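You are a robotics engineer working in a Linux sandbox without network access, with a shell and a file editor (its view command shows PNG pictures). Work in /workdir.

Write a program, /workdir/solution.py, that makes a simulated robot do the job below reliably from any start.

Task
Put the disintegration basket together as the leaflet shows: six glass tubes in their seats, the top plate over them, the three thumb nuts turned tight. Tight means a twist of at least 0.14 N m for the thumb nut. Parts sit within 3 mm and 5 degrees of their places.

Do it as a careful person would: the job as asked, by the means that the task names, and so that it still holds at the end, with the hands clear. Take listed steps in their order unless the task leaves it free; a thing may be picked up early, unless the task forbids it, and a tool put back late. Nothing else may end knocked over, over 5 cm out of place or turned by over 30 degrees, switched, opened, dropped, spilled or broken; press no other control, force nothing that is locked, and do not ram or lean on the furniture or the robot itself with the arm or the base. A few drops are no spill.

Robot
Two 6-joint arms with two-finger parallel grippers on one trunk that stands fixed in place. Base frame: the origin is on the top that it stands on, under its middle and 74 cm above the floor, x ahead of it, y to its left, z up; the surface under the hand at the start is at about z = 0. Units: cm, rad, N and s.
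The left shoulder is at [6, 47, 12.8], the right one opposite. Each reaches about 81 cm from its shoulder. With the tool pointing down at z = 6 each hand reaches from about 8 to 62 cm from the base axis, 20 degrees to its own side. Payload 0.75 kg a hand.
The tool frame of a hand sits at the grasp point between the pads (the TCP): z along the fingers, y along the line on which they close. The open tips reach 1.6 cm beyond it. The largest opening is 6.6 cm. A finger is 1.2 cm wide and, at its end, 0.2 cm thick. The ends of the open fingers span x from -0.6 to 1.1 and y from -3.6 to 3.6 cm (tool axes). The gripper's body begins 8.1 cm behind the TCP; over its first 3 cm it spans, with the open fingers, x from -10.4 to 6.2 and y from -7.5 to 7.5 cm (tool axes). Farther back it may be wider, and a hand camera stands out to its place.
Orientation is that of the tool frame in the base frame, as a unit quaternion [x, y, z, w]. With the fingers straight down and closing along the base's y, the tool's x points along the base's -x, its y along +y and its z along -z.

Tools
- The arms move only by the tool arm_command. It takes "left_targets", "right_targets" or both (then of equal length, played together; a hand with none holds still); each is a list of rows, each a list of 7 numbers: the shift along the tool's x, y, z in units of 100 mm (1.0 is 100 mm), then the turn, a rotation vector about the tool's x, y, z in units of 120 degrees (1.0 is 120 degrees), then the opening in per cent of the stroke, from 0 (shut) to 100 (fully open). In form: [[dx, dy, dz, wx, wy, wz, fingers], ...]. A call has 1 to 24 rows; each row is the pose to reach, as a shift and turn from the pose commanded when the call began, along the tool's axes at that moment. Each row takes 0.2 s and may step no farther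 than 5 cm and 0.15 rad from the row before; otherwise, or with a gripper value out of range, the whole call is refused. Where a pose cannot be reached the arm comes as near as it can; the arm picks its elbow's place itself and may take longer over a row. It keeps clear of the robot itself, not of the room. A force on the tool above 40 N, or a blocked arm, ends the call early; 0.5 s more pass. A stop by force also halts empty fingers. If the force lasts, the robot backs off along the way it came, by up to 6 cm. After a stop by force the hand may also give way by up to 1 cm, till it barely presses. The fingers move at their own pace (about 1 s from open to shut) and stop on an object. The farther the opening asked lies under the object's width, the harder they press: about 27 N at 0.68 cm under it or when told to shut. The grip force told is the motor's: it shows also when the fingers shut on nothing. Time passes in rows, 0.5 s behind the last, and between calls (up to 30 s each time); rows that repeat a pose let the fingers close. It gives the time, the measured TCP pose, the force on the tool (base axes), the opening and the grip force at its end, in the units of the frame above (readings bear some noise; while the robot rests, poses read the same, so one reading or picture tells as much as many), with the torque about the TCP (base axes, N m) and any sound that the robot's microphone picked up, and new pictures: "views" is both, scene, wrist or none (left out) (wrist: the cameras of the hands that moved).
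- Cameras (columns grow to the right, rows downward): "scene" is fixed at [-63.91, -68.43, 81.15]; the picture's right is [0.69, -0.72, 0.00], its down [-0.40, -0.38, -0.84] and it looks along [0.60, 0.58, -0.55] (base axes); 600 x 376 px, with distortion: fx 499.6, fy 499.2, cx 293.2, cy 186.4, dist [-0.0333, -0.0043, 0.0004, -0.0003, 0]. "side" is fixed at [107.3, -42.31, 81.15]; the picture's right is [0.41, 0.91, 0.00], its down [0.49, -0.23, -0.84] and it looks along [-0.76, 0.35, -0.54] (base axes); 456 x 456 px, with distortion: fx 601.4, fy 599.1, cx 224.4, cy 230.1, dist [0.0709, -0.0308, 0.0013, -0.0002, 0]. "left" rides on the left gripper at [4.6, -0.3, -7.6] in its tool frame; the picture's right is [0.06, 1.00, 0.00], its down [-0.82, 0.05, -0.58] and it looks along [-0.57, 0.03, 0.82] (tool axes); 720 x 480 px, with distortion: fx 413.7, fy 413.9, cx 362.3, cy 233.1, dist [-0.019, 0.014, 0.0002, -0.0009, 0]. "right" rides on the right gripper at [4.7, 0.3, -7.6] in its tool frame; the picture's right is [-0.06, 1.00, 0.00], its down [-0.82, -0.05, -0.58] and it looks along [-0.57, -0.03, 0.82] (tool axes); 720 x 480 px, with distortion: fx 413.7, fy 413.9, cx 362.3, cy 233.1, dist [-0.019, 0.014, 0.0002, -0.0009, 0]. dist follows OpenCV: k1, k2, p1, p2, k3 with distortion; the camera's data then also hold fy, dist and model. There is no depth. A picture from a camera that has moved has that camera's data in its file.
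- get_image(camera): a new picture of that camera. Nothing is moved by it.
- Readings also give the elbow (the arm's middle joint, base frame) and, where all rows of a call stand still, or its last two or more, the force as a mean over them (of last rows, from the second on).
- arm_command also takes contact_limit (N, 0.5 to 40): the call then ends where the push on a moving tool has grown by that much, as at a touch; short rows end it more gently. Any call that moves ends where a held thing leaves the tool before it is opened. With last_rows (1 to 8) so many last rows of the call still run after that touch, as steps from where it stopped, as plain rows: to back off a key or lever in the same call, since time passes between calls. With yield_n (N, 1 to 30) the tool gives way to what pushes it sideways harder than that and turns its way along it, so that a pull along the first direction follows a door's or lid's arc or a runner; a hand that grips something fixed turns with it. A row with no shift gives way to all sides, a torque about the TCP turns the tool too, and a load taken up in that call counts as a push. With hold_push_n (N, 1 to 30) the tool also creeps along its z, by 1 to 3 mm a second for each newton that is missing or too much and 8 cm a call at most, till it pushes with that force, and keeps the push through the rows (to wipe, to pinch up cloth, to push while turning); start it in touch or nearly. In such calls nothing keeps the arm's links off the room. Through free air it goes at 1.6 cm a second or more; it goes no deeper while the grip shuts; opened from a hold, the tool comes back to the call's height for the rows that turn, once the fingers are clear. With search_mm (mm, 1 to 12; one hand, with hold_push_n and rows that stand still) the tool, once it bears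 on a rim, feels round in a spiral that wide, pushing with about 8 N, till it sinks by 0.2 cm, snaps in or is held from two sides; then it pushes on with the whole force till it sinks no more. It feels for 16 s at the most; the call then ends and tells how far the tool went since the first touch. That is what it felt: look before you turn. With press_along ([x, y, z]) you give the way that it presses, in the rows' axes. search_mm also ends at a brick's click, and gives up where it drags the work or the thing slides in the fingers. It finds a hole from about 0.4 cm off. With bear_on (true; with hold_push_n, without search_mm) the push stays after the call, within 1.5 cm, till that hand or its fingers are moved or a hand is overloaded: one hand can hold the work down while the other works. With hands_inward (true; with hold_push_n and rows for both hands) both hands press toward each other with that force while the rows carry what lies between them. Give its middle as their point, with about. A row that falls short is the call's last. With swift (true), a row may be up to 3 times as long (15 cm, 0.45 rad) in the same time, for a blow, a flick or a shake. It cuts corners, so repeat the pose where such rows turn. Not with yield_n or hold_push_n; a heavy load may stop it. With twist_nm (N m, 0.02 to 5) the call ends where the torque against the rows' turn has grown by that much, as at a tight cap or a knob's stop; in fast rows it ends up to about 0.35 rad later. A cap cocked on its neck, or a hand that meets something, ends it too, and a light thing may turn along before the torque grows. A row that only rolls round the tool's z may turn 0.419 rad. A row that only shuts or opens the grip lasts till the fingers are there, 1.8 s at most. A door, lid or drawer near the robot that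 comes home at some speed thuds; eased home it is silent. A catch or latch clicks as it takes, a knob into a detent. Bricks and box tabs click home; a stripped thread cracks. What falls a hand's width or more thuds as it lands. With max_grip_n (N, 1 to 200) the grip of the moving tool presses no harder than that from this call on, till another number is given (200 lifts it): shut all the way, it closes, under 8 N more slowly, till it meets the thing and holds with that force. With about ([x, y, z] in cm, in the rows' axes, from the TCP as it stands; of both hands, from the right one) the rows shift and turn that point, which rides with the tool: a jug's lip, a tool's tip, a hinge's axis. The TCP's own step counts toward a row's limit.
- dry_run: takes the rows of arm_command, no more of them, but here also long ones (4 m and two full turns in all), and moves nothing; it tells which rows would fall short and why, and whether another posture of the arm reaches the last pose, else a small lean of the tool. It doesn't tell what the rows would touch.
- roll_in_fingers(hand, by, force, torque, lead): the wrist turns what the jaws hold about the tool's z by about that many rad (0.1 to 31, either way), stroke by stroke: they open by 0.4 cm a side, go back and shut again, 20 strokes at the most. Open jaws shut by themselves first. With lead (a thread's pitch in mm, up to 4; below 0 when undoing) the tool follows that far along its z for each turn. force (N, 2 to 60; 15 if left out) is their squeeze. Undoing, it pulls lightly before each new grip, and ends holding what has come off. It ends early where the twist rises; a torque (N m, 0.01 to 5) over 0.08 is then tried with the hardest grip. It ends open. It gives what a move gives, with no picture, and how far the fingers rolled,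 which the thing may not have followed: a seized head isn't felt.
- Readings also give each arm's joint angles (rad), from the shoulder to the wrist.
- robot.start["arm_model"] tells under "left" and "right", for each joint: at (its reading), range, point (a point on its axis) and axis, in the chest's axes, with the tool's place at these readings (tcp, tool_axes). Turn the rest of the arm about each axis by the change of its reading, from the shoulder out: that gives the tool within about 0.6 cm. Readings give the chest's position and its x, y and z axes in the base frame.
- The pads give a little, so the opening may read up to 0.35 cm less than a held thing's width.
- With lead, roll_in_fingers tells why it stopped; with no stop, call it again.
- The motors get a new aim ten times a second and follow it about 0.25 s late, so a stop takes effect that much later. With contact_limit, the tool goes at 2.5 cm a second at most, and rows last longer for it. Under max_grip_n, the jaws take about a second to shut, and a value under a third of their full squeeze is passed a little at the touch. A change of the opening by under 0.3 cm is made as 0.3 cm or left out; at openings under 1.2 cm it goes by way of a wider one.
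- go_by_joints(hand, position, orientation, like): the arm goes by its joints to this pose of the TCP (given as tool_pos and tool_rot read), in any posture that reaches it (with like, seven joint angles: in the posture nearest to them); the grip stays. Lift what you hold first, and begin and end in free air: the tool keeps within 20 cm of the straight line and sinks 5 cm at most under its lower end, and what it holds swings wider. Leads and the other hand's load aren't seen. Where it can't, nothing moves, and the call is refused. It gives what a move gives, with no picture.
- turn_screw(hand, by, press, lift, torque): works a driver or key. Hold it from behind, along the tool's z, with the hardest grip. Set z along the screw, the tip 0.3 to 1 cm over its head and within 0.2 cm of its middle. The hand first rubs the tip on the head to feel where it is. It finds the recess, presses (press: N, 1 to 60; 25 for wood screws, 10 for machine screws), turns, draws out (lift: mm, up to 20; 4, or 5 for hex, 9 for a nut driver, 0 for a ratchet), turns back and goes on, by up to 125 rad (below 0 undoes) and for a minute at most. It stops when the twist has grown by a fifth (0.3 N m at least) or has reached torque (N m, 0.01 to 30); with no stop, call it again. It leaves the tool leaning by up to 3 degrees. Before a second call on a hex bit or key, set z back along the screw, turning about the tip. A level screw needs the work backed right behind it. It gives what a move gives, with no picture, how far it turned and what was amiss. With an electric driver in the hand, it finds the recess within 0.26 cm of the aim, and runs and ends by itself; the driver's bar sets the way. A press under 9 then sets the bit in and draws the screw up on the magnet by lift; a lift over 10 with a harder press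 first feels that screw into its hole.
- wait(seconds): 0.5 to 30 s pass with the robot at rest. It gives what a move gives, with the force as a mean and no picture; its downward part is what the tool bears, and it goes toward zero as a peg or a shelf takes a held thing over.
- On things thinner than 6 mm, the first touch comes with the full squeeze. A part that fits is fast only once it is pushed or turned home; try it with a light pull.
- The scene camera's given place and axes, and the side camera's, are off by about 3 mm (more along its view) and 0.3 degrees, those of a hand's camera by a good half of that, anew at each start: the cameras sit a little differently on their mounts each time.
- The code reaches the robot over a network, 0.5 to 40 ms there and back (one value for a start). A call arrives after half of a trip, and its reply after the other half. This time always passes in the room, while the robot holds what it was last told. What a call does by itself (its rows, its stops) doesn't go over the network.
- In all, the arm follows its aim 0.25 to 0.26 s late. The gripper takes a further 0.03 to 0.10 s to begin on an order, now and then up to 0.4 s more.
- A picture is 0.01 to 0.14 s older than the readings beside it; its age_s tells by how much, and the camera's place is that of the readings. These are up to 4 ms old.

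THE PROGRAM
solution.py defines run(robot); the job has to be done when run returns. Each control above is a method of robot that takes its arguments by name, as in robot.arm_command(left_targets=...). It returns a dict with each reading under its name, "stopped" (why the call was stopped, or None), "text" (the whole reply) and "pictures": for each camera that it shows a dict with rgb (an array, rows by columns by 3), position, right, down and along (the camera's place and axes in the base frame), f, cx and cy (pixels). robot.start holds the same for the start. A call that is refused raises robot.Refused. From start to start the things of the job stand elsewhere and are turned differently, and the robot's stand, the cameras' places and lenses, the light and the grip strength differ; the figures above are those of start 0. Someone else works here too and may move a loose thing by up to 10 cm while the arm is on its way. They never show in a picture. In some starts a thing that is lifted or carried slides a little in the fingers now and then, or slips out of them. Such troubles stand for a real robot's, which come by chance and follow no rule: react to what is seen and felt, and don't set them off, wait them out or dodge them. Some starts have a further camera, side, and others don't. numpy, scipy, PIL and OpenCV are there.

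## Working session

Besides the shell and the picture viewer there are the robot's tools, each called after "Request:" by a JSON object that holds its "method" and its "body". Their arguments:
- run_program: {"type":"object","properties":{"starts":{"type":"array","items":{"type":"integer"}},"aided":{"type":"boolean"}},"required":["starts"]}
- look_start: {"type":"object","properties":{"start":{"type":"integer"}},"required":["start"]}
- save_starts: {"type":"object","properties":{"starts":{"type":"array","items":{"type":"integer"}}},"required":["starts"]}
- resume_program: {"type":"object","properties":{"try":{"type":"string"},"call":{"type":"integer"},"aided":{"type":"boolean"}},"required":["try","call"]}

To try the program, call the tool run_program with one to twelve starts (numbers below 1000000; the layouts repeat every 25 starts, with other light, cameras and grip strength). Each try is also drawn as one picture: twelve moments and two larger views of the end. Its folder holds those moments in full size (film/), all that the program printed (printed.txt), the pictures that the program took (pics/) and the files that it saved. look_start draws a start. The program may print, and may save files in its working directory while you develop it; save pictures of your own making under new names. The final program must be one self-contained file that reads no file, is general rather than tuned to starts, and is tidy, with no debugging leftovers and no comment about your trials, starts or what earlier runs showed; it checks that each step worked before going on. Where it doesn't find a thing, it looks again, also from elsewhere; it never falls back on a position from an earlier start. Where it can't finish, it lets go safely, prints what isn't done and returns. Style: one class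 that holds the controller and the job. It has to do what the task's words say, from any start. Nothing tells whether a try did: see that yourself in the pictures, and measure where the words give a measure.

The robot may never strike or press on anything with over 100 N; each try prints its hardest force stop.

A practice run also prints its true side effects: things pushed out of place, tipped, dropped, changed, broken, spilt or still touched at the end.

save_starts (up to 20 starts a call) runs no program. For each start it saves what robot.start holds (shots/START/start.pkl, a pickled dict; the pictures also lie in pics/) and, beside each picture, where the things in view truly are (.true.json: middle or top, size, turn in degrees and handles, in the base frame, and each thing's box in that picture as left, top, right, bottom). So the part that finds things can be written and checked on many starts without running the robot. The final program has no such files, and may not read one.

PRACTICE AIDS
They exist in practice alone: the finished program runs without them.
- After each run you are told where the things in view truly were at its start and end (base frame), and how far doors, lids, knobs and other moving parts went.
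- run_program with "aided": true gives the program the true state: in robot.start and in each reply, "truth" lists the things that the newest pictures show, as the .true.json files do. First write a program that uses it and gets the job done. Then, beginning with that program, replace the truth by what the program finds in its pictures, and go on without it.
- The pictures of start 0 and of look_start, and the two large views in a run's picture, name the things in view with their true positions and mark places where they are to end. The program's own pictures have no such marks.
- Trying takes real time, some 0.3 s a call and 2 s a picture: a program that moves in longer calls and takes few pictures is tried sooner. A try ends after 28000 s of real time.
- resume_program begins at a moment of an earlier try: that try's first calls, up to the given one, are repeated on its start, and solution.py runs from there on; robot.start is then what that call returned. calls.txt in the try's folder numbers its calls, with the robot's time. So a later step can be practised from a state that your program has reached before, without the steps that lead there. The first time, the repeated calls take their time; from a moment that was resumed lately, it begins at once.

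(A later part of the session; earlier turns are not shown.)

```bash
cd /workdir && cat src/p3_vision.py
```

```text
# ---------------------------------------------------------------------------------- pictures

def make_view(picture):
    rgb = np.asarray(picture['rgb'], np.uint8)
    axes = np.array([picture['right'], picture['down'], picture['along']], float).T
    return Record(rgb=rgb, pose=pose(nearest_rotation(axes), picture['position']),
                  focal=np.array([picture['f'], picture.get('fy', picture['f'])]),
                  centre=np.array([picture['cx'], picture['cy']]),
                  dist=np.array(picture.get('dist', np.zeros(5)), float))


def blur(image, sigma):
    return cv2.GaussianBlur(image, (0, 0), sigma)


def layers(view):
    """Brightness, greenness and blueness of the picture, each lightly smoothed."""
    r, g, b = cv2.split(blur(view.rgb.astype(np.float32), 0.7))
    colour = [blur(c, 0.8) for c in (g - (r + b) / 2, b - r)]
    return cv2.merge([0.3 * r + 0.59 * g + 0.11 * b] + colour)


def to_pixels(view, points):
    """Pixel positions of points given in the camera's axes."""
    depth = np.maximum(points[..., 2], 0.5)
    x, y = points[..., 0] / depth, points[..., 1] / depth
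    r = np.minimum(x * x + y * y, 2.0)
    k1, k2, p1, p2, k3 = view.dist
    return np.stack([x * k + 2 * p1 * x * y + p2 * (r + 2 * x * x),
                     y * k + 2 * p2 * x * y + p1 * (r + 2 * y * y)], -1) * view.focal + view.centre


def project(view, points):
    return to_pixels(view, apply(inv(view.pose), points))


def rays(view, pixels):
    K = np.array([[view.focal[0], 0, view.centre[0]], [0, view.focal[1], view.centre[1]], [0, 0, 1]])
    xy = cv2.undistortPoints(np.reshape(pixels, (-1, 1, 2)).astype(float), K, view.dist)[:, 0]
    return np.c_[xy, np.ones(len(xy))] @ view.pose[:3, :3].T


def on_level(view, pixels, z):
    """Where the rays through these pixels meet the level z."""
    d = rays(view, pixels)
    eye = view.pose[:3, 3]
    return eye + d * ((z - eye[2]) / np.minimum(d[:, 2], -1e-3))[:, None]


def sample(image, pixels, outside=None):
    """Interpolated picture values at pixel positions of any shape."""
    flat = np.reshape(pixels, (-1, 2)).astype(np.float32)
    count = len(flat)
    grid = np.resize(flat, (count // 1024 + 1, 1024, 2))
    border = cv2.BORDER_REPLICATE if outside is None else cv2.BORDER_CONSTANT
    values = cv2.remap(image, grid, None, cv2.INTER_LINEAR, borderMode=border, borderValue=outside or 0)
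    return values.reshape(-1, *image.shape[2:])[:count].reshape(*np.shape(pixels)[:-1], *image.shape[2:])


def finger_mask(view):
    """True where the picture shows the room, False on the hand's own fingers and at the border."""
    mask = np.full(view.rgb.shape[:2], 255, np.uint8)
    for side in (-1, 1):
        corners = FINGER_HULL * (1, side, 1) + (0, side * view.opening / 2, 0)
        seen = apply(inv(view.mount), np.vstack([a + s * (b - a) for a, b in itertools.combinations(corners, 2)
                                                 for s in (0, 0.25, 0.5, 0.75, 1)]))
        seen = seen[seen[:, 2] > 1.5]
        cv2.fillConvexPoly(mask, cv2.convexHull(np.rint(to_pixels(view, seen)).astype(np.int32)), 0)
    return cv2.erode(mask, np.ones((9, 9), np.uint8), borderValue=0).astype(np.float32) / 255


def prepared(view):
    """The view with its layers and finger mask worked out."""
    if not hasattr(view, 'layers'):
        view.layers, view.free, view.slopes = layers(view), finger_mask(view), {}
    return view


def beside(view, load):
    """The view without what the part in the hand hides."""
    mask = np.ones(view.rgb.shape[:2], np.float32)
    holes = [cylinder_surface(BORE_R, 0.3, 0.3, 0.4) + polar(a, SEAT_RING) for a in SEAT_ANGLES if load.kind == 'plate']
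    for k, points in enumerate([PART_SKIN[load.kind]] + holes):
        pixels = project(view, apply(view.tool @ load.held, points))
        cv2.fillConvexPoly(mask, cv2.convexHull(np.rint(pixels).astype(np.int32)), min(k, 1))
    return Record(**{**vars(prepared(view)), 'free': view.free * cv2.erode(mask, np.ones((7, 7))), 'slopes': {}})


# ------------------------------------------------------------------------------- edge models
# An edge model is an array with a row per point: position, outward normal, tangent, polarity
# (1: brighter outside, 2: greener outside, 3: either; negative: inside; 0: any change) and the number of its group.

def rim_edges(centre, radius, count, polarity=0, group=0):
    a = (np.arange(count) + 0.5) * 2 * np.pi / count
    out = np.c_[np.cos(a), np.sin(a), np.zeros(count)]
    return np.c_[centre + radius * out, out, np.cross(Z, out), np.tile((polarity, group), (count, 1))]


def side_edges(centre, radius, low, high, count, eye, polarity=0, group=0):
    """The two outlines of an upright cylinder as seen from eye."""
    to_eye = eye[:2] - np.asarray(centre)[:2]
    if norm(to_eye) < 1.5 * radius:
        return np.zeros((0, 11))
    rows = []
    for side in (-1, 1):
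        out = polar(heading(to_eye) + side * np.arccos(radius / norm(to_eye)))
        rows += [np.r_[centre[:2] + radius * out[:2], z, out, Z, polarity, group] for z in np.linspace(low, high, count)]
    return np.array(rows)


def behind(points, eye, centre, radius, low, high):
    """Which points an upright cylinder hides from eye."""
    d = eye - points[:, :3]
    offset = points[:, :2] - np.asarray(centre)[:2]
    rise = np.where(np.abs(d[:, 2]) < 1e-6, 1e-6, d[:, 2])
    ends = np.sort(np.clip([(low - points[:, 2]) / rise, (high - points[:, 2]) / rise], 0, 1), axis=0)
    t = np.clip(-(offset * d[:, :2]).sum(1) / ((d[:, :2] ** 2).sum(1) + 1e-9), ends[0], ends[1])
    return (norm(offset + t[:, None] * d[:, :2], axis=1) < radius) & (ends[1] > ends[0])


def near_side(E, eye):
    """For each point of a rim, the cosine between its outward normal and the way to the eye, seen along z."""
    return (E[:, 3:5] * unit(eye[:2] - E[:, :2])).sum(1)


def mouth_edges(centre, count, group=0):
    """The pale green ring that the end of a tube shows."""
    return np.vstack([rim_edges(centre, TUBE_R, count, -3, group), rim_edges(centre, BORE_R, count, 3, group)])


def frame_edges(eye, filled=()):
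    """Groups: 0 base rim, 1 empty seats, 2 posts, 3 studs, 10 + k the mouth of the tube in seat k."""
    seats = [polar(a, SEAT_RING) for a in SEAT_ANGLES]
    posts = [polar(a, POST_RING) for a in POST_ANGLES]
    E = np.vstack([rim_edges(FRAME_TOP * Z, DISC_R, 90, -1, 0)]
                  + [rim_edges(seat + SEAT_EDGE * Z, SEAT_R, 30, 1, 1) for k, seat in enumerate(seats) if k not in filled])
    for post in posts:
        E = E[~behind(E, eye, post, POST_R + 0.15, FRAME_TOP, POST_TOP + 0.1)]
    E = np.vstack([E] + [side_edges(p, POST_R, 2.2, SHOULDER - 0.4, 10, eye, 0, 2) for p in posts]
                  + [side_edges(p, STUD_R, SHOULDER + 0.6, POST_TOP - 0.3, 3, eye, 0, 3) for p in posts])
    for k in filled:
        E = E[~behind(E, eye, seats[k], TUBE_R + 0.12, FRAME_TOP, TUBE_TOP + 0.1)]
    return np.vstack([E] + [mouth_edges(seats[k] + TUBE_TOP * Z, 24, 10 + k) for k in filled])


def plate_edges(eye):
    """Groups: 0 rim, 1 tube holes, 2 eyes for the studs, 3 stem."""
    E = np.vstack([rim_edges(PLATE_TOP * Z, DISC_R + 0.015, 90, -1, 0)]
                  + [rim_edges(polar(a, SEAT_RING, PLATE_TOP), HOLE_R, 30, 1, 1) for a in SEAT_ANGLES]
                  + [rim_edges(polar(a, POST_RING, PLATE_TOP), EYE_R, 12, 1, 2) for a in POST_ANGLES])
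    E = E[~behind(E, eye, 0 * Z, STEM_R + 0.15, PLATE_TOP, STEM_TOP + 0.1)]
    return np.vstack([E, side_edges(0 * Z, STEM_R, 1.8, STEM_TOP - 0.4, 8, eye, 0, 3)])


def basket_edges(eye, basket):
    """The edges of the basket as far as it is put together."""
    if not basket.capped:
        return frame_edges(eye, basket.filled)
    E = plate_edges(eye - SHOULDER * Z)
    E[:, 2] += SHOULDER
    for stud in basket.nuts:
        E = E[~behind(E, eye, polar(POST_ANGLES[stud], POST_RING), NUT_R + 0.1, TUBE_TOP - 0.1, POST_TOP + 0.7)]
    return E[E[:, 10] != 2]


def end_arc(z, radius, way, eye, count, polarity=0, group=0):
    """The part of a cylinder's end that belongs to its outline; way is 1 for the upper end and -1 for the lower."""
    E = rim_edges(z * Z, radius, count, polarity, group)
    E = E[near_side(E, eye) * np.sign((eye[2] - z) * way) < -0.35]
    E[:, 3:6] = way * Z
    return E


def tube_edges(eye):
    """Groups: 0 the end nearer to the eye, 1 the other end, 2 the sides."""
    if eye[2] < TUBE_L / 2:
        return tube_edges(eye * (1, 1, -1) + TUBE_L * Z) * np.r_[np.tile((1, 1, -1), 3), 1, 1] + np.eye(11)[2] * TUBE_L
    steep = unit(eye - TUBE_L * Z)[2]
    if steep > 0.65:
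        return np.vstack([mouth_edges(TUBE_L * Z, 36), end_arc(0, TUBE_R, -1, eye, 30, 0, 1),
                          side_edges(0 * Z, TUBE_R - 0.03, 0.4, TUBE_L - 1.5, 8, eye, 0, 2)])
    return np.vstack([end_arc(TUBE_L, TUBE_R, 1, eye, 40, -2, 0), end_arc(0, TUBE_R, -1, eye, 40, -2, 1),
                      side_edges(0 * Z, TINT_R, 0.6, TUBE_L - 0.6, 16, eye, -2, 2)])


def nut_edges(eye):
    """Groups: 0 the rim of a face, 1 the hole, 2 the collar, 3 the knurled sides."""
    steep = unit(eye - NUT_H / 2 * Z)[2]
    hole = rim_edges(NUT_H * Z, THREAD_R, 16, 1, 1) if steep > 0 else rim_edges(0 * Z, MOUTH_R, 16, 1, 1)
    collar = rim_edges(0 * Z, COLLAR_R, 30, 0, 2)
    if steep > 0.62:
        return np.vstack([rim_edges(NUT_H * Z, FACE_R, 36, 0, 0), hole])
    if steep < -0.62:
        face = rim_edges(COLLAR_H * Z, FACE_R, 36, 0, 0)
        return np.vstack([face[~behind(face, eye, 0 * Z, COLLAR_R, 0, COLLAR_H - 0.01)], hole, collar[near_side(collar, eye) > 0.6]])
    faces = np.vstack([rim_edges(z * Z, NUT_R, 36, 0, 0) for z in (COLLAR_H, NUT_H)])
    collar = np.vstack([collar[near_side(collar, eye) > 0.3], side_edges(0 * Z, COLLAR_R, 0.06, 0.3, 3, eye, 0, 2)])
    faces = faces[(near_side(faces, eye) > 0.3) & ~behind(faces, eye, 0 * Z, COLLAR_R, 0, COLLAR_H - 0.01)]
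    rows = [faces, collar[~behind(collar, eye, 0 * Z, NUT_R + 0.05, COLLAR_H, NUT_H)],
            side_edges(0 * Z, NUT_R, COLLAR_H + 0.1, NUT_H - 0.1, 6, eye, 0, 3)]
    return np.vstack(rows + [hole] * bool(abs(steep) > 0.3))


def knurl_edges(eye):
    """Points on the side of a nut, where the picture changes round it but not along it."""
    E = np.vstack([rim_edges(z * Z, NUT_R, 60) for z in (COLLAR_H + 0.12, NUT_H - 0.4, NUT_H - 0.12)])
    E = E[near_side(E, eye) > 0.5]
    return np.c_[E[:, :3], E[:, 6:9], np.tile(Z, (len(E), 1)), E[:, 9:]]


def model_of(part):
    models = {'tube': tube_edges, 'nut': nut_edges, 'plate': plate_edges, 'basket': lambda eye: basket_edges(eye, part)}
    return models[part.kind]


# ------------------------------------------------------------------------------ edge fitting

def edges_in_picture(view, M, E):
    """Pixels and outward picture normals of the model's points; M takes the model to the camera."""
    P = apply(M, E[:, :3])
    pixels = to_pixels(view, P)
    outward = to_pixels(view, P + 0.01 * E[:, 3:6] @ M[:3, :3].T) - pixels
    along = to_pixels(view, P + 0.01 * E[:, 6:9] @ M[:3, :3].T) - pixels
    normals = unit(np.c_[along[:, 1], -along[:, 0]])
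    return pixels, normals * np.where((normals * outward).sum(1) < 0, -1, 1)[:, None]


def edge_strength(view, pixels, normals, polarity, offsets):
    """How steeply the picture changes across each edge point, at these offsets along its normal."""
    step = offsets[1] - offsets[0]
    s = np.r_[offsets[0] - step, offsets, offsets[-1] + step]
    line = pixels[:, None] + s[None, :, None] * normals[:, None]
    along = np.c_[-normals[:, 1], normals[:, 0]][:, None]
    profile = sum(sample(view.layers, line + k * along) for k in (-1, 0, 1)) / 3
    slope = (profile[:, 2:] - profile[:, :-2]) / (2 * step)
    polarity = polarity[:, None]
    brighter, greener = slope[..., 0] * np.sign(polarity), 3 * slope[..., 1] * np.sign(polarity)
    return np.choose(np.abs(polarity).astype(int), [norm(slope * (1, 2.5, 0.8), axis=2), brighter, greener,
                                                    np.maximum(brighter, 0) + np.maximum(greener, 0)])


def search_edges(view, pixels, normals, polarity, reach):
    """The offset to the picture's edge for each point, and whether one was found."""
    s = np.arange(-reach - 0.5, reach + 0.51, 0.5)
    d = edge_strength(view, pixels, normals, polarity, s)
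    middle = d[:, 1:-1]
    peak = (middle >= d[:, :-2]) & (middle > d[:, 2:]) & (middle > 1.5)
    merit = np.where(peak, np.sqrt(np.clip(middle, 0, 20)) * np.exp(-0.5 * (s[1:-1] / (0.8 * reach)) ** 2), 0)
    k, i = merit.argmax(1) + 1, np.arange(len(d))
    a, b, c = d[i, k - 1], d[i, k], d[i, k + 1]
    return s[k] + 0.5 * np.clip(0.5 * (a - c) / np.minimum(a - 2 * b + c, -1e-6), -1, 1), merit.max(1) > 0


def visible_edges(view, T, model):
    M = inv(view.pose) @ T
    E = model(inv(M)[:3, 3])
    if len(E) == 0:
        return M, E, np.zeros((0, 2)), np.zeros((0, 2))
    pixels, normals = edges_in_picture(view, M, E)
    seen = sample(view.free, pixels, 0) > 0.5
    return M, E[seen], pixels[seen], normals[seen]


FREE = np.array([0.2, 0.2, 0.2, 5, 5, 5])
LEVEL = np.array([0.003, 0.003, 0.2, 5, 5, 0.05])


def fit_model(views, T, model, reaches=(6, 4, 3, 2, 2), slack=FREE):
    """Fit an edge model to the views, starting at pose T.

    slack is how far the pose may plausibly lie from T: turns about and shifts along its own axes.
    """
    start, prior = T, np.diag(1.0 / np.asarray(slack, float) ** 2)
    result = Record(pose=T, score=0.0, count=0, groups={}, information=prior)
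    for reach in reaches:
        rows = []
        for view in views:
            M, E, pixels, normals = visible_edges(prepared(view), T, model)
            if len(E):
                offset, found = search_edges(view, pixels, normals, E[:, 9], reach)
                slopes = [((to_pixels(view, apply(M @ nudge(d), E[:, :3])) - pixels) * normals).sum(1) / 1e-4
                          for d in np.eye(6) * 1e-4]
                rows.append(np.c_[np.array(slopes).T, offset, found, E[:, 9:]])
        if not rows:
            return result
        rows = np.vstack(rows)
        J, offset, found, by_colour, group = rows[:, :6], rows[:, 6], rows[:, 7] > 0, np.abs(rows[:, 8]) > 1, rows[:, 9]
        moved = difference(inv(start) @ T, np.eye(4))
        step = np.zeros(6)
        for _ in range(6):
            weight = found / (1 + ((offset - J @ step) / (0.35 * reach)) ** 2) ** 2
            information = J.T @ (J * weight[:, None])
            step = np.linalg.solve(information + prior, J.T @ (weight * offset) - prior @ moved)
        T = T @ nudge(step)
        good = found & (np.abs(offset - J @ step) < 1.0 + 0.5 * by_colour)
        result = Record(pose=T, score=good.mean(), count=len(good), information=information,
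                        groups={int(g): good[group == g].mean() for g in np.unique(group)})
    return result


def edge_field(image, seen, floor):
    """The slopes of a picture along x and y, those well over floor cut down to length 1."""
    gx, gy = (cv2.Sobel(blur(image, 1.0), cv2.CV_32F, *d) / 8 for d in ((1, 0), (0, 1)))
    scale = (seen / (np.hypot(gx, gy) + floor)).astype(np.float32)
    return gx * scale, gy * scale


def slide_model(views, T, model, shifts):
    """The merit of the model at each of these shifts (base axes) from pose T."""
    total, count = np.zeros(len(shifts)), 0
    for view in views:
        M, E, _, normals = visible_edges(prepared(view), T, model)
        pixels = to_pixels(view, apply(M, E[:, :3])[None] + (shifts @ view.pose[:3, :3])[:, None])
        for kind in np.unique(np.abs(E[:, 9])).astype(int):
            mix, chosen = ((1, 0, 0), (1, 0, 0), (0, 3, 0), (1, 3, 0))[kind], np.abs(E[:, 9]) == kind
            if mix not in view.slopes:
                view.slopes[mix] = cv2.merge(edge_field(blur(view.layers @ np.float32(mix), 0.7), view.free, 1.5))
            across = (sample(view.slopes[mix], pixels[:, chosen], 0) * normals[chosen]).sum(2)
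            total += (across * np.sign(E[chosen, 9]) if kind else 1.3 * np.abs(across) - 0.3).sum(1)
        count += len(E)
    return total / max(count, 20)


def locate(view, starts, model, shifts, slack):
    """Search for the model at these shifts from each of the start poses, and fit it at the best."""
    merits = np.array([slide_model([view], T, model, shifts) for T in starts])
    k, n = np.unravel_index(merits.argmax(), merits.shape)
    return fit_model([view], shifted(starts[k], shifts[n]), model, (6, 4, 3, 2, 2), slack)


def square_grid(half, step):
    a = np.arange(-half, half + 1e-6, step)
    return np.array([(x, y, 0.0) for x in a for y in a])


def around(point, half):
    return point[0] - half, point[1] - half, point[0] + half, point[1] + half


def straight_edges(a, b, count, outward, polarity=0, group=0):
    a, b = np.asarray(a, float), np.asarray(b, float)
    points = a + ((np.arange(count) + 0.5) / count)[:, None] * (b - a)
    return np.c_[points, np.tile(np.r_[outward, unit(b - a), polarity, group], (count, 1))]


def see_fingertips(views):
    """Where the point between the fingertips lies in the camera's axes, from pictures with the fingers wide open."""
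    outline = np.vstack([straight_edges((0.9, 0.38, 1.2), (1.5, 1.5, -1.6), 14, (1, 0, 0.5), 1),
                         straight_edges((0.73, 0, TIP), (-0.05, 0, TIP + 0.01), 8, -Y, 1),
                         straight_edges((-0.3, 0.04, 1.18), (-1.29, 0.31, -1.57), 14, -Y, 1)])
    outline[:, 1] += STROKE / 2
    outline = np.vstack([outline, outline * np.r_[np.tile((1, -1, 1), 3), 1, 1]])
    bare = [Record(**{**vars(prepared(v)), 'pose': v.mount, 'free': np.ones_like(v.free), 'slopes': {}}) for v in views]
    shifts = np.array(list(itertools.product(np.arange(-0.54, 0.55, 0.06), repeat=3)))
    start = pose(None, shifts[slide_model(bare[:4], pose(), lambda eye: outline, shifts).argmax()])
    fit = fit_model(bare, start, lambda eye: outline, (6, 4, 2, 2), [0.0003] * 3 + [0.3] * 3)
    return apply(inv(bare[0].pose) @ fit.pose, (PAD_X, 0, TIP)) if fit.score > 0.6 else None
```

```bash
cd /workdir && cat src/p4_finding.py src/p4z_grips.py
```

```text
# ----------------------------------------------------------------------------- finding things

TABLE_AREA = (-14, -52, 48, 52)


def grid_points(area, step, z=0.0):
    x, y = np.meshgrid(np.arange(area[0], area[2], step), np.arange(area[1], area[3], step))
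    return np.stack([x, y, np.full_like(x, z)], -1).astype(np.float32)


def top_down(view, z, area, step):
    """The view's layers on a grid at level z over area = (x0, y0, x1, y1), and where the grid is seen."""
    points = apply(inv(view.pose).astype(np.float32), grid_points(area, step, z))
    pixels = to_pixels(view, points)
    return sample(prepared(view).layers, pixels), sample(view.free, pixels, 0) * (points[..., 2] > 3)


def steepness(view, points):
    """A weight that falls from 1 as the line of sight to the points leaves the vertical."""
    way = view.pose[:3, 3] - points
    return np.exp(-(way[..., 0] ** 2 + way[..., 1] ** 2) / (0.6 * np.maximum(way[..., 2], 0.1)) ** 2)


def mosaic(views, z, area, step, measure):
    """The mean over the views of a measure taken on their top-down pictures; 0 where none sees."""
    total = weights = 0
    for view in views:
        image, seen = top_down(view, z, area, step)
        weight = cv2.erode(seen, np.ones((5, 5))) * steepness(view, grid_points(area, step, z)).astype(np.float32)
        if weight.max() > 0.1:
            total, weights = total + weight * measure(image, weight > 0.1), weights + weight
    return total / (weights + 0.03) + np.zeros(grid_points(area, step).shape[:2], np.float32)


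def match_edges(field, E, step):
    """How well the edge model fits a top-down edge field with its origin at each cell."""
    half = int(np.abs(E[:, :2]).max() / step) + 2
    cells = np.rint(E[:, :2] / step).astype(int) + half
    merit = 0
    for axis, slope in enumerate(field):
        kernel = np.zeros((2 * half + 1,) * 2, np.float32)
        np.add.at(kernel, (cells[:, 1], cells[:, 0]), E[:, 3 + axis] * np.sign(E[:, 9]) / len(E))
        merit = merit + cv2.filter2D(slope, -1, kernel, borderType=cv2.BORDER_CONSTANT)
    return merit


def ring_mean(image, inner, outer, step):
    r = norm(grid_points(around((0, 0), int(outer / step + 1) * step), step), axis=2)[1:, 1:]
    kernel = ((r >= inner) & (r < outer)).astype(np.float32)
    return cv2.filter2D(image, -1, kernel / kernel.sum())


def peaks(merits, area, step, spacing, least, most):
    """The strongest local maxima of a stack of top-down maps: x, y, the map's number and the value."""
    merits = np.array(merits, np.float32)
    best = merits.max(0)
    rows, columns = np.nonzero((best >= cv2.dilate(best, np.ones((2 * int(spacing / step) + 1,) * 2))) & (best > least))
    return [(area[0] + columns[i] * step, area[1] + rows[i] * step, merits[:, rows[i], columns[i]].argmax(),
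             best[rows[i], columns[i]]) for i in np.argsort(-best[rows, columns])[:most]]


def turned_edges(E, yaw):
    return np.c_[(E[:, :9].reshape(-1, 3) @ turn(yaw * Z).T).reshape(-1, 9), E[:, 9:]]


def find_leaflet(views, step=0.2):
    """The pose of the dark line along the leaflet's lower edge, or None."""
    area = (14, -48, 56, 48)
    dark = mosaic(views, 0.05, area, step, lambda image, _: np.clip(
        cv2.morphologyEx(np.log(image[..., 0] + 10), cv2.MORPH_BLACKHAT, np.ones((1, 5))), 0, 0.2))
    yaws = np.radians(np.arange(-36, 36.1, 0.75))
    along = np.arange(-LEAFLET_WIDTH / 2, LEAFLET_WIDTH / 2, step)
    half = len(along) // 2 + 4
    merits = []
    for yaw in yaws:
        kernel = np.zeros((2 * half + 1,) * 2, np.float32)
        for off, share in ((0, 1), (-0.6, -0.5), (0.6, -0.5)):
            cells = np.rint((np.outer(along, polar(yaw + np.pi / 2)) + polar(yaw, off)) / step).astype(int) + half
            np.add.at(kernel, (cells[:, 1], cells[:, 0]), share / len(along))
        merits.append(cv2.filter2D(dark, -1, kernel, borderType=cv2.BORDER_CONSTANT))
    return next((flat_pose(x, y, 0, yaws[k]) for x, y, k, _ in peaks(merits, area, step, 1, 0.05, 1)), None)


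def blueness(image, seen):
    share = image[..., 2] / (image[..., 0] + 30)
    return np.clip(share - np.median(share[seen]), 0, 0.25)


def roughness(image, _):
    return np.hypot(*edge_field(np.log(image[..., 0] + 20), 1.0, 0.04))


def rectangle_edges(length, width):
    corners = [np.array([x * length, y * width, 0]) / 2 for x, y in ((1, -1), (1, 1), (-1, 1), (-1, -1), (1, -1))]
    return np.vstack([straight_edges(a, b, int(5 * norm(b - a)), unit(a + b), -1) for a, b in zip(corners, corners[1:])])


def find_holders(views, step=0.2):
    """The two blue holders and the tube holder's pegs, as solids."""
    field = edge_field(mosaic(views, BOARD_TOP, TABLE_AREA, step, blueness), 1.0, 0.008)
    yaws = np.radians(np.arange(0, 180, 2))
    solids = []
    for size in (PLATE_HOLDER, TUBE_HOLDER):
        outline = rectangle_edges(*size)
        for x, y, k, _ in peaks([match_edges(field, turned_edges(outline, yaw), step) for yaw in yaws], TABLE_AREA, step, 5, 0.3, 1):
            place, half = flat_pose(x, y, 0, yaws[k]), np.array(size) / 2
            solids.append(block(place, (*-half, 0), (*half, BOARD_TOP)))
            if size is TUBE_HOLDER:
                area = around((x, y), 11)
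                blue = ring_mean(mosaic(views, PEG_TOP, area, step, blueness), 0, 0.8, step)
                layouts = [apply(place, PEGS * side) for side in (1, -1)]
                pegs = min(layouts, key=lambda spots: sample(blue, (spots[:, :2] - area[:2]) / step).sum())
                solids += [cylinder(pose(None, peg), PEG_R, 0, PEG_TOP) for peg in pegs]
    return solids


def nut_candidates(views, area, step=0.125):
    """Places where something glinting of a nut's size lies, with their merits."""
    rough = blur(mosaic(views, 1.4, area, step, roughness), 0.25 / step)
    disc = cv2.getStructuringElement(cv2.MORPH_ELLIPSE, (11, 11))
    merit = blur(cv2.erode(rough, disc), 2) - 0.6 * ring_mean(rough, 1.6, 2.1, step)
    return [(np.array([x, y, 0.0]), value) for x, y, _, value in peaks([merit], area, step, 1.2, 0.1, 40)]


def find_disc(view, kind, area, z=0.0, step=0.125):
    """The best fit of the frame or the top plate standing near level z within area, or None."""
    model, top = (frame_edges, FRAME_TOP) if kind == 'frame' else (plate_edges, PLATE_TOP)
    image, seen = top_down(view, z + top, area, step)
    field = edge_field(image[..., 0], seen, 1.5)
    outline = np.vstack([rim_edges(0 * Z, DISC_R, 120, -1)] + [rim_edges(polar(a, SEAT_RING), SEAT_R, 40, 1) for a in SEAT_ANGLES])
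    yaws = np.radians(np.arange(0, 60, 7.5))
    best = None
    for x, y, k, _ in peaks([match_edges(field, turned_edges(outline, yaw), step) for yaw in yaws], area, step, 2.3, 0.25, 4):
        flat = fit_model([view], flat_pose(x, y, z, yaws[k]), lambda eye: (E := model(eye))[E[:, 10] < 2], (8, 6, 4, 3, 2))
        for extra in (0, np.pi / 3) if flat.score > 0.5 else ():
            fit = fit_model([view], flat.pose @ flat_pose(0, 0, 0, extra), model, (4, 3, 2, 2))
            fit.merit = min(fit.score, fit.groups.get(2, 0))
            if fit.merit > 0.55 and fit.count > 150 and fit.pose[2, 2] > 0.93 and (not best or fit.merit > best.merit):
                best = fit
    return best


def tube_candidates(view, area, step=0.125):
    """Rough poses of standing and lying tubes that one view suggests, with their merits."""
    eye = view.pose[:3, 3]
    area = np.r_[np.maximum(area[:2], eye[:2] - 0.9 * eye[2]), np.minimum(area[2:], eye[:2] + 0.9 * eye[2])]
    if (area[2:] - area[:2]).min() < 3:
        return []
    image, seen = top_down(view, TUBE_TOP, area, step)
    ring = np.vstack([rim_edges(0 * Z, TUBE_R + 0.07, 48, -1), rim_edges(0 * Z, BORE_R - 0.07, 48, 1)])
    merit = match_edges(edge_field(image[..., 0] + 3 * image[..., 1], seen, 3.0), ring, step)
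    found = [(value, flat_pose(x, y, TUBE_TOP - TUBE_L)) for x, y, _, value in peaks([merit], area, step, 1.2, 0.35, 12)]
    image, seen = top_down(view, 1.5, area, 2 * step)
    field = edge_field(image[..., 1], seen, 1.0)
    bar = rectangle_edges(TUBE_L, 2 * TUBE_R)
    yaws = np.radians(np.arange(0, 180, 7.5))
    merits = [match_edges(field, turned_edges(bar, yaw), 2 * step) for yaw in yaws]
    return found + [(value, axis_pose((x, y, 1.5) - polar(yaws[k], TUBE_L / 2), polar(yaws[k])))
                    for x, y, k, value in peaks(merits, area, 2 * step, 1.5, 0.35, 8)]


def best_views(views, T, model, most):
    """The views that show the most of a model from the nearest."""
    def worth(view):
        M, E, _, _ = visible_edges(prepared(view), T, model)
        share = len(E) / max(len(model(inv(M)[:3, 3])), 1)
        return (share > 0.7 and M[2, 3] > 3) * share * (0.2 + steepness(view, T[:3, 3])) / norm(M[:3, 3])
    return [view for value, view in sorted(((worth(v), v) for v in views), key=lambda pair: -pair[0])[:most] if value > 0]


def fit_together(views, T, model, reaches, slack):
    """A joint fit whose score lets each view be off by the little that the arm's calibration leaves."""
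    fit = fit_model(views, T, model, reaches, slack)
    each = [fit_model([view], fit.pose, model, (4, 2, 2), [0.01] * 3 + [0.08] * 3) for view in views]
    fit.scores = sorted((one.score for one in each), reverse=True)
    fit.score = np.mean(fit.scores[:3]) if each else 0.0
    return fit


def tube_axis(T, count=7):
    return apply(T, np.outer(np.linspace(0, TUBE_L, count), Z))


def find_tubes(views, area, barred=()):
    """The poses of the loose tubes within area and outside the barred solids."""
    candidates = [(value + (T[2, 2] > 0.5), T, view) for view in views for value, T in tube_candidates(view, area)]
    found = []
    for _, T, view in sorted(candidates, key=lambda c: -c[0]):
        standing = T[2, 2] > 0.5
        others = [fit.pose for fit in found]
        mark = apply(T, (TUBE_L if standing else TUBE_L / 2) * Z)
        scale = view.focal[0] / norm(mark - view.pose[:3, 3])
        if distances(mark[None], barred)[0] < 0.3 or any(
                norm(project(view, tube_axis(O, 15)) - project(view, mark), axis=1).min() < 0.8 * scale
                for O in others if not standing or O[2, 2] > 0.9):
            continue
        centre = pose(None, TUBE_L / 2 * Z)
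        across = unit(T[:3, :3].T @ np.cross(Z, T[:3, 2]))
        tilts = [T] if standing else [T @ centre @ pose(turn(a * across)) @ inv(centre) for a in (0, 0.3, -0.3)]
        slack = [0.03, 0.03, 0.001, 1, 1, 0.5] if standing else [0.15, 0.15, 0.001, 1, 1, 1]
        fit = max((fit_model([view], start, tube_edges, (8, 5, 3, 2), slack) for start in tilts), key=lambda f: f.score)
        if fit.score < 0.5:
            continue
        fit = fit_together(best_views(views, fit.pose, tube_edges, 4), fit.pose, tube_edges, (9, 6, 4, 3), slack)
        axis = tube_axis(fit.pose)
        if fit.score > 0.66 and -0.6 < axis[:, 2].min() < 4 and all(
                norm(axis[:, None] - tube_axis(O, 15), axis=2).min() > 1.7 for O in others):
            found.append(fit)
    return [fit.pose for fit in found]


def collar_glint(views, T):
    """How much the brightness varies round the collar of a nut on its side, if that is where the collar is."""
    glints = [0.0]
    for view in views:
        eye = apply(inv(T), view.pose[:3, 3])
        E = rim_edges(0.15 * Z, COLLAR_R, 48)
        E = E[(near_side(E, eye) > 0.4) & ~behind(E, eye, 0 * Z, NUT_R + 0.1, COLLAR_H, NUT_H)]
        if len(E) > 8:
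            brightness = sample(view.layers, project(view, apply(T, E[:, :3])))[:, 0]
            glints.append(np.log((np.percentile(brightness, 90) + 20) / (np.percentile(brightness, 25) + 20)))
    return max(glints)


def fit_nut(views, spot, expected=None, reach=1.0):
    """The best fit of a nut near spot, which lies on the surface that bears it, or None.

    The nut may be upright, upside down or on its side; expected is the likely direction of its axis.
    """
    shifts = square_grid(reach, 0.07)
    fits = []
    for T in (axis_pose(spot, Z), axis_pose(spot + NUT_H * Z, -Z)):
        start = shifted(T, shifts[slide_model(views[:1], T, nut_edges, shifts).argmax()])
        fits.append(fit_together(views, start, nut_edges, (6, 4, 3, 2), [0.01, 0.01, 0.001, 0.3, 0.3, 0.3]))
    flat = fits[0] if fits[0].score > fits[1].score + 0.1 else fits[1]
    if flat.score > 0.75:
        return flat
    middle = (COLLAR_H + NUT_H) / 2
    lying = [axis_pose(spot + NUT_R * Z - polar(a, middle), polar(a)) for a in np.radians(np.arange(0, 180, 10))]
    merits = np.array([slide_model(views, T, knurl_edges, shifts) + slide_model(views, T, nut_edges, shifts) / 2 for T in lying])
    k, n = np.unravel_index(merits.argmax(), merits.shape)
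    fits = [fit_together(views, shifted(lying[k], shifts[n]) @ flip, nut_edges, (5, 3, 2), [0.05, 0.05, 0.001, 0.1, 0.1, 0.1])
            for flip in (np.eye(4), pose(turn(np.pi * X), 2 * middle * Z))]
    side = max(fits, key=lambda fit: fit.score + 0.5 * collar_glint(views, fit.pose)
               + (0 if expected is None else fit.pose[:3, 2] @ expected))
    return max((fit for fit in (flat, side) if fit.score > 0.55), key=lambda fit: fit.score, default=None)


# -------------------------------------------------------------------------------------- grips
# A grip holds the tool's pose, the way back from it to where the hand waits, the opening, and a cost.

def upright_grips(top, depth, yaws, openings, across=PAD_X):
    """Grips along the axis of a round thing, with the fingertips at this depth under its top."""
    return [Record(pose=top @ pose(downward(yaw)) @ pose(None, (-across, 0, depth - TIP)), back=(depth + 2.2) * top[:3, 2],
                   opening=opening, cost=0.3 * (openings[0] - opening)) for yaw in yaws for opening in openings]


def tipping_grips(part, up, centres, insets, openings):
    """Slanting grips with which the part can be stood so that its level direction up points upward."""
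    T, skin = part.pose, PART_SKIN[part.kind]
    way = T[:3, :3] @ up
    level = unit(np.cross(Z, way))
    grips = []
    for tilt, roll, side, centre, inset in itertools.product(np.radians(np.arange(12, 63, 7)), (0, 0.3, -0.3), (1, -1), centres, insets):
        y = side * turn(roll * way) @ level
        z = side * np.cos(tilt) * np.cross(y, way) - np.sin(tilt) * way
        tool = pose(np.c_[np.cross(y, z), y, z], apply(T, centre * Z)) @ pose(None, (-PAD_X, 0, inset - TIP))
        hand = hand_points(openings[0])
        spare = (apply(inv(T) @ tool, hand[:, :3]) @ up - (skin @ up).min() - hand[:, 3]).min()
        cost = 2 * abs(roll) + (insets[0] - inset) - 3 * min(spare, 0.5)
        grips += [Record(pose=tool, back=-4.0 * z, opening=opening, up=up, cost=cost + 0.3 * (openings[0] - opening))
                  for opening in openings if spare > 0]
    return grips
```

```bash
cd /workdir && cat src/p5_control.py
```

```text
# ------------------------------------------------------------------------------------ the job

CLEAR_Z = 9.3
UNEXPLORED = [block(pose(), (-12, -44, 0), (38, 44, 10))]
SURVEY = ((20, 3, 0), (26, 13, 0), (29, 25, 0), (27, 38, 0), (18, 24, 1.4), (15, 33, 0), (2, 32, 0), (0, 21, 0), (12, 14, 0))
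SLACK = {'tube': (0.02, 0.02, 0.001, 0.3, 0.3, 0.1), 'nut': (0.01, 0.01, 0.001, 0.3, 0.3, 0.03),
         'plate': (0.05, 0.05, 0.2, 1, 1, 0.3), 'basket': (0.003, 0.003, 0.2, 1, 1, 0.2)}


def other_hand(hand):
    return HANDS[1 - HANDS.index(hand)]


class Trouble(Exception):
    """A step did not work and has to be tried afresh."""


class BasketJob:
    """The controller of both arms, and the job."""

    def __init__(self, robot):
        self.robot = robot
        start = robot.start
        self.arms = {}
        for hand in HANDS:
            chain = make_chain(start['arm_model'][hand], np.array(start['chest position']))
            seen = make_view(start['pictures'][hand] if hand in start['pictures']
                             else robot.get_image(camera=hand)['pictures'][hand])
            self.arms[hand] = Record(
                chain=chain, q=chain.at.copy(), bias=np.zeros(6), fingers=STROKE, load=None, in_step=False,
                given_mount=inv(chain.tool) @ seen.pose, offsets=np.zeros(6), mount_error=np.zeros(6), tip_seen=None)
        self.note(start)
        for arm in self.arms.values():
            arm.aim = arm.q - SAG * gravity_load(arm.chain, arm.q)
        self.random = np.random.default_rng(0)
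        self.basket = None
        self.parts, self.boards, self.blanks = [], [], []
        self.leaflet = leaflet_solids(flat_pose(30, 0, 0), 64)
        self.unexplored = UNEXPLORED

    # ------------------------------------------------------------------------------ the arms

    def note(self, reply):
        """Take the readings of a reply."""
        for hand, arm in self.arms.items():
            q = np.array(reply[hand + '_joint angles'])[JOINTS]
            T, axes, points = forward(arm.chain, q)
            J = jacobian(T, axes, points)[3:]
            arm.q = q + J.T @ np.linalg.solve(J @ J.T + 100 * np.eye(3), reply[hand + '_tool_pos'] - T[:3, 3])
            arm.opening = reply[hand + '_opening']
            arm.force = np.array(reply[hand + '_contact_force'])
            arm.twist = -T[:3, 2] @ reply[hand + '_ft_torque']
        return reply

    def tool(self, hand, q=None):
        """The calibrated pose of the tool."""
        arm = self.arms[hand]
        return forward(arm.chain, (arm.q if q is None else q) + arm.offsets)[0]

    def mount(self, hand):
        """The calibrated pose of the hand's camera in the tool frame."""
        arm = self.arms[hand]
        return arm.given_mount @ nudge(arm.mount_error)

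    def shoulder(self, hand):
        return self.arms[hand].chain.points[1]

    def outward(self, hand, point):
        """The heading from the arm's shoulder to the point."""
        return heading(np.asarray(point)[:2] - self.shoulder(hand)[:2])

    def nearer_hand(self, point):
        return min(HANDS, key=lambda hand: norm((point - self.shoulder(hand))[:2]))

    def solve(self, hand, T, seed=None, spare=0.1):
        """Joint readings at which the tool has the pose T, with spare angle to limits and stretched joints, or None."""
        arm = self.arms[hand]
        q = posture(arm.chain, T) if seed is None else inverse(arm.chain, T, seed + arm.offsets)
        if q is None:
            return None
        q = q - arm.offsets
        low = np.maximum(arm.chain.limits[:, 0], (-9, -9, 0.2, -2.3, 0.2, -9))
        high = np.minimum(arm.chain.limits[:, 1], (9, 9, 9, 2.3, 9, 9))
        return q if (q > low + spare).all() and (q < high - spare).all() else None

    def line(self, hand, goal, step=1.0, start=None):
        """Joint readings along the straight way to goal, or None where the arm cannot follow it."""
        q = self.arms[hand].q if start is None else start
        begin = self.tool(hand, q)
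        way = difference(goal, begin)
        count = int(max(norm(way[3:]) / step, norm(way[:3]) / 0.1)) + 1
        path = []
        for k in range(1, count + 1):
            ahead = self.solve(hand, blend(begin, goal, k / count), q, 0.0)
            if ahead is None or np.abs(ahead - q).max() > 0.6:
                return None
            path.append(q := ahead)
        return path

    def sweep(self, hand, start, goal, step=3.0):
        """Joint readings along the straight way in joint space."""
        coarse = [self.tool(hand, start + s * (goal - start)) for s in np.linspace(0, 1, 7)]
        ways = np.array([difference(b, a) for a, b in zip(coarse, coarse[1:])])
        count = int(6 * max(norm(ways[:, 3:], axis=1).max() / step, norm(ways[:, :3], axis=1).max() / 0.125)) + 1
        return [start + (goal - start) * k / count for k in range(1, count + 1)]

    def resting_aim(self, hand, q):
        """The motors' aim that holds the arm at q with no friction at work."""
        arm = self.arms[hand]
        return q + arm.bias - SAG * gravity_load(arm.chain, q)

    def follow(self, hand, path, learn=True, **options):
        """Drive through a list of joint readings, leading each joint by its sag and friction."""
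        arm = self.arms[hand]
        aims, q, aim = [], arm.q, arm.aim
        sense = np.zeros(6)
        for ahead in path:
            moving = np.abs(ahead - q) > 0.0007
            sense = np.where(moving, np.sign(ahead - q), sense)
            aim = np.where(sense != 0, self.resting_aim(hand, ahead) + sense * DEAD_BAND, aim)
            aims.append(aim)
            q = np.where(moving, ahead, q)
        self.send(hand, aims + [aim], **options)
        if learn:
            arm.bias = np.clip(arm.bias + np.where(sense != 0, 0.6 * np.clip(path[-1] - arm.q, -0.03, 0.03), 0), -0.05, 0.05)

    def send(self, hand, aims, **options):
        """Send motor aims as rows of arm_command."""
        arm = self.arms[hand]
        begin = last = forward(arm.chain, arm.aim)[0]
        steps = []
        for aim in aims:
            goal = forward(arm.chain, aim)[0]
            way = difference(goal, last)
            count = int(max(norm(way[3:]) / 4.8, norm(way[:3]) / 0.145)) + 1
            steps += [blend(last, goal, k / count) for k in range(1, count + 1)]
            last = goal
        arm.aim = aims[-1]
        for first in range(0, len(steps), 24):
            moves = [inv(begin) @ T for T in steps[first:first + 24]]
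            self.command(hand, [(M, arm.fingers) for M in moves], **options)
            begin = begin @ moves[-1]

    def command(self, hand, moves, **options):
        """One call of arm_command; each move is a pose in the tool frame and an opening."""
        arm = self.arms[hand]
        rows = [[*map(float, np.r_[M[:3, 3] / 10, turn_vector(M[:3, :3]) / np.radians(120), 100 * width / STROKE])]
                for M, width in moves]
        try:
            stopped = self.note(self.robot.arm_command(**{hand + '_targets': rows}, **options))['stopped']
        except self.robot.Refused as refusal:
            stopped = str(refusal)
        if stopped:
            arm.aim, arm.in_step = arm.q.copy(), False
            raise Trouble(stopped)

    def jump(self, hand, q):
        """Go by joints to these readings; this also makes the motors' aim known exactly."""
        arm = self.arms[hand]
        aim = q - SAG * gravity_load(arm.chain, q) + np.sign(q - arm.q) * DEAD_BAND
        T = forward(arm.chain, aim)[0]
        try:
            reply = self.note(self.robot.go_by_joints(
                hand=hand, position=T[:3, 3].tolist(), orientation=Rotation.from_matrix(T[:3, :3]).as_quat().tolist(),
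                like=np.insert(aim, 2, 0.0).tolist()))
        except self.robot.Refused:
            return
        arm.in_step = not reply['stopped']
        arm.aim, arm.bias = aim if arm.in_step else arm.q.copy(), np.zeros(6)

    def move(self, hand, goal, step=1.0, **options):
        """Move the tool straight to a pose."""
        path = self.line(hand, goal, step)
        if path is None:
            raise Trouble('a pose is out of reach')
        self.follow(hand, path, **options)

    def settle(self, hand, goal, within=0.05, point=(0, 0, 0), height=0.15, tries=7):
        """Move to a pose and correct until the given point of the tool lies close to its place."""
        for _ in range(tries):
            now = self.tool(hand)
            miss = apply(goal, point) - apply(now, point)
            if norm(miss[:2]) < within and abs(miss[2]) < height and norm(difference(goal, now)[:3]) < 0.015:
                break
            self.move(hand, goal)
            within *= 1.1

    def grip(self, hand, width, **options):
        """Set the fingers to a width, with the arm at ease so that it does not creep; gives the opening reached."""
        arm = self.arms[hand]
        self.send(hand, [self.resting_aim(hand, arm.q)])
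        arm.fingers = float(np.clip(width, 0, STROKE))
        self.command(hand, [(np.eye(4), arm.fingers)] * 3, **options)
        return arm.opening

    # ------------------------------------------------------------------------- keeping clear

    def fixtures(self):
        """What stands on the table other than the parts."""
        bases = [flat_pose(*self.shoulder(hand)[:2], 0) for hand in HANDS]
        return MAST + self.leaflet + [cylinder(base, *size) for base in bases for size in ((11.0, 0, 2.5), (7.5, 0, 16))]

    def things(self, skip=None):
        """The solids of all that stands on the table, but for the part skip and what the hands hold."""
        left_out = [skip] + [arm.load for arm in self.arms.values()]
        parts = [part for part in self.parts if not any(part is other for other in left_out)]
        return self.fixtures() + self.boards + [solid for part in parts for solid in part_solids(part)]

    def obstacles(self, hand, skip=None):
        """The solids that this hand has to keep clear of."""
        other = self.arms[other_hand(hand)]
        return [TABLE] + self.unexplored + self.things(skip) + arm_solids(other.chain, other.q + other.offsets, other.opening)

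    def skin(self, hand, opening=None):
        """The points of the hand and of its load, in tool axes, with the room that each needs."""
        arm = self.arms[hand]
        points = hand_points(max(arm.opening, arm.fingers) if opening is None else opening)
        if arm.load is None:
            return points
        carried = apply(arm.load.held, PART_SKIN[arm.load.kind])
        return np.vstack([points, np.c_[carried, np.full(len(carried), 0.4)]])

    def room(self, hand, postures, skin, solids):
        """The least spare room that hand and forearm have in these postures."""
        arm = self.arms[hand]
        points, needs = [], []
        for q in postures:
            T, _, joints = forward(arm.chain, q + arm.offsets)
            points += [apply(T, skin[:, :3]), np.linspace(joints[2], joints[4], 8)]
            needs += [skin[:, 3], np.full(8, 5.0)]
        return (distances(np.vstack(points), solids) - np.concatenate(needs)).min()

    def route(self, hand, goal):
        """A clear way to the posture goal as a list of joint readings, or None.

        It leads over the tops of all parts where it can, since one may have been moved since it was seen.
        """
        start = self.arms[hand].q
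        skin, solids = self.skin(hand), self.obstacles(hand)
        ends = [min(0.5, self.room(hand, [q], skin, solids) - 0.1) for q in (start, goal)]
        far = norm(difference(self.tool(hand, goal), self.tool(hand)) * (6, 6, 6, 1, 1, 0)) > 4
        first, last = (far * max(0, CLEAR_Z + 0.7 - apply(self.tool(hand, q), skin[:, :3])[:, 2].min()) for q in (start, goal))

        def raised(q, height):
            T = self.tool(hand, q)
            inward = polar(self.outward(hand, T[:3, 3]), -1.0)
            tries = (self.solve(hand, shifted(T, height * (Z + back * inward)), q) for back in (0, 0.4, 0.8))
            return next((found for found in tries if found is not None), None) if height else q

        def detours():
            for more in (0, 3, 7, 12):
                yield [raised(start, first + more), raised(goal, last + more)]
            for height in (0, 4, 8):
                yield from ([raised(start, height)], [raised(goal, height)], [raised(start, height), raised(goal, height)])
            home = self.home(hand)
            yield from ([raised(start, a), home, raised(goal, b)] for a in (first + 2, 0) for b in (last + 2, 0))
            for _ in range(25):
                middle = (start + goal + home) / 3 + self.random.normal(0, (0.3, 0.2, 0.2, 0.4, 0.2, 0.8))
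                yield [raised(start, 5), self.solve(hand, self.tool(hand, middle), middle), raised(goal, 5)]

        for vias in detours():
            if any(via is None for via in vias):
                continue
            stops = [start, *(via for via in vias if via is not start and via is not goal), goal]
            legs = list(zip(stops, stops[1:]))
            needs = [min([0.5] + ends[:1] * (a is start) + ends[1:] * (b is goal)) for a, b in legs]
            if all(self.room(hand, self.sweep(hand, a, b, 1.5), skin, solids) >= need for (a, b), need in zip(legs, needs)):
                return [q for a, b in legs for q in self.sweep(hand, a, b) + [b]][:-1]
        return None

    def travel(self, hand, goal, opening=None):
        """Go to a posture round all that is known to stand in the way."""
        arm = self.arms[hand]
        if opening is not None:
            arm.fingers = opening
        path = None if goal is None else self.route(hand, goal)
        if path is None:
            raise Trouble('there is no clear way for the arm')
        self.follow(hand, path)
        if not arm.in_step and self.room(hand, [goal], self.skin(hand), self.obstacles(hand)) > 1.0:
            self.jump(hand, goal)

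    def home(self, hand):
        """The posture in which the arm waits, high over its own side."""
        shoulder = self.shoulder(hand)
        way = -np.sign(shoulder[1]) * 0.75
        return self.solve(hand, pose(downward(way), (*(shoulder + polar(way, 19))[:2], 27)))

    def park(self, hand):
        if np.abs(self.arms[hand].q - self.home(hand)).max() > 0.15:
            self.travel(hand, self.home(hand))

    def effort(self, hand, q):
        """How far the posture is from the present one and from easy ones."""
        return (0.3 * norm(q - self.arms[hand].q) + 0.3 * abs(q[3]) + 0.15 * abs(q[5])
                + 3 * max(0.6 - q[2], 0) + 3 * max(0.7 - q[4], 0))
```

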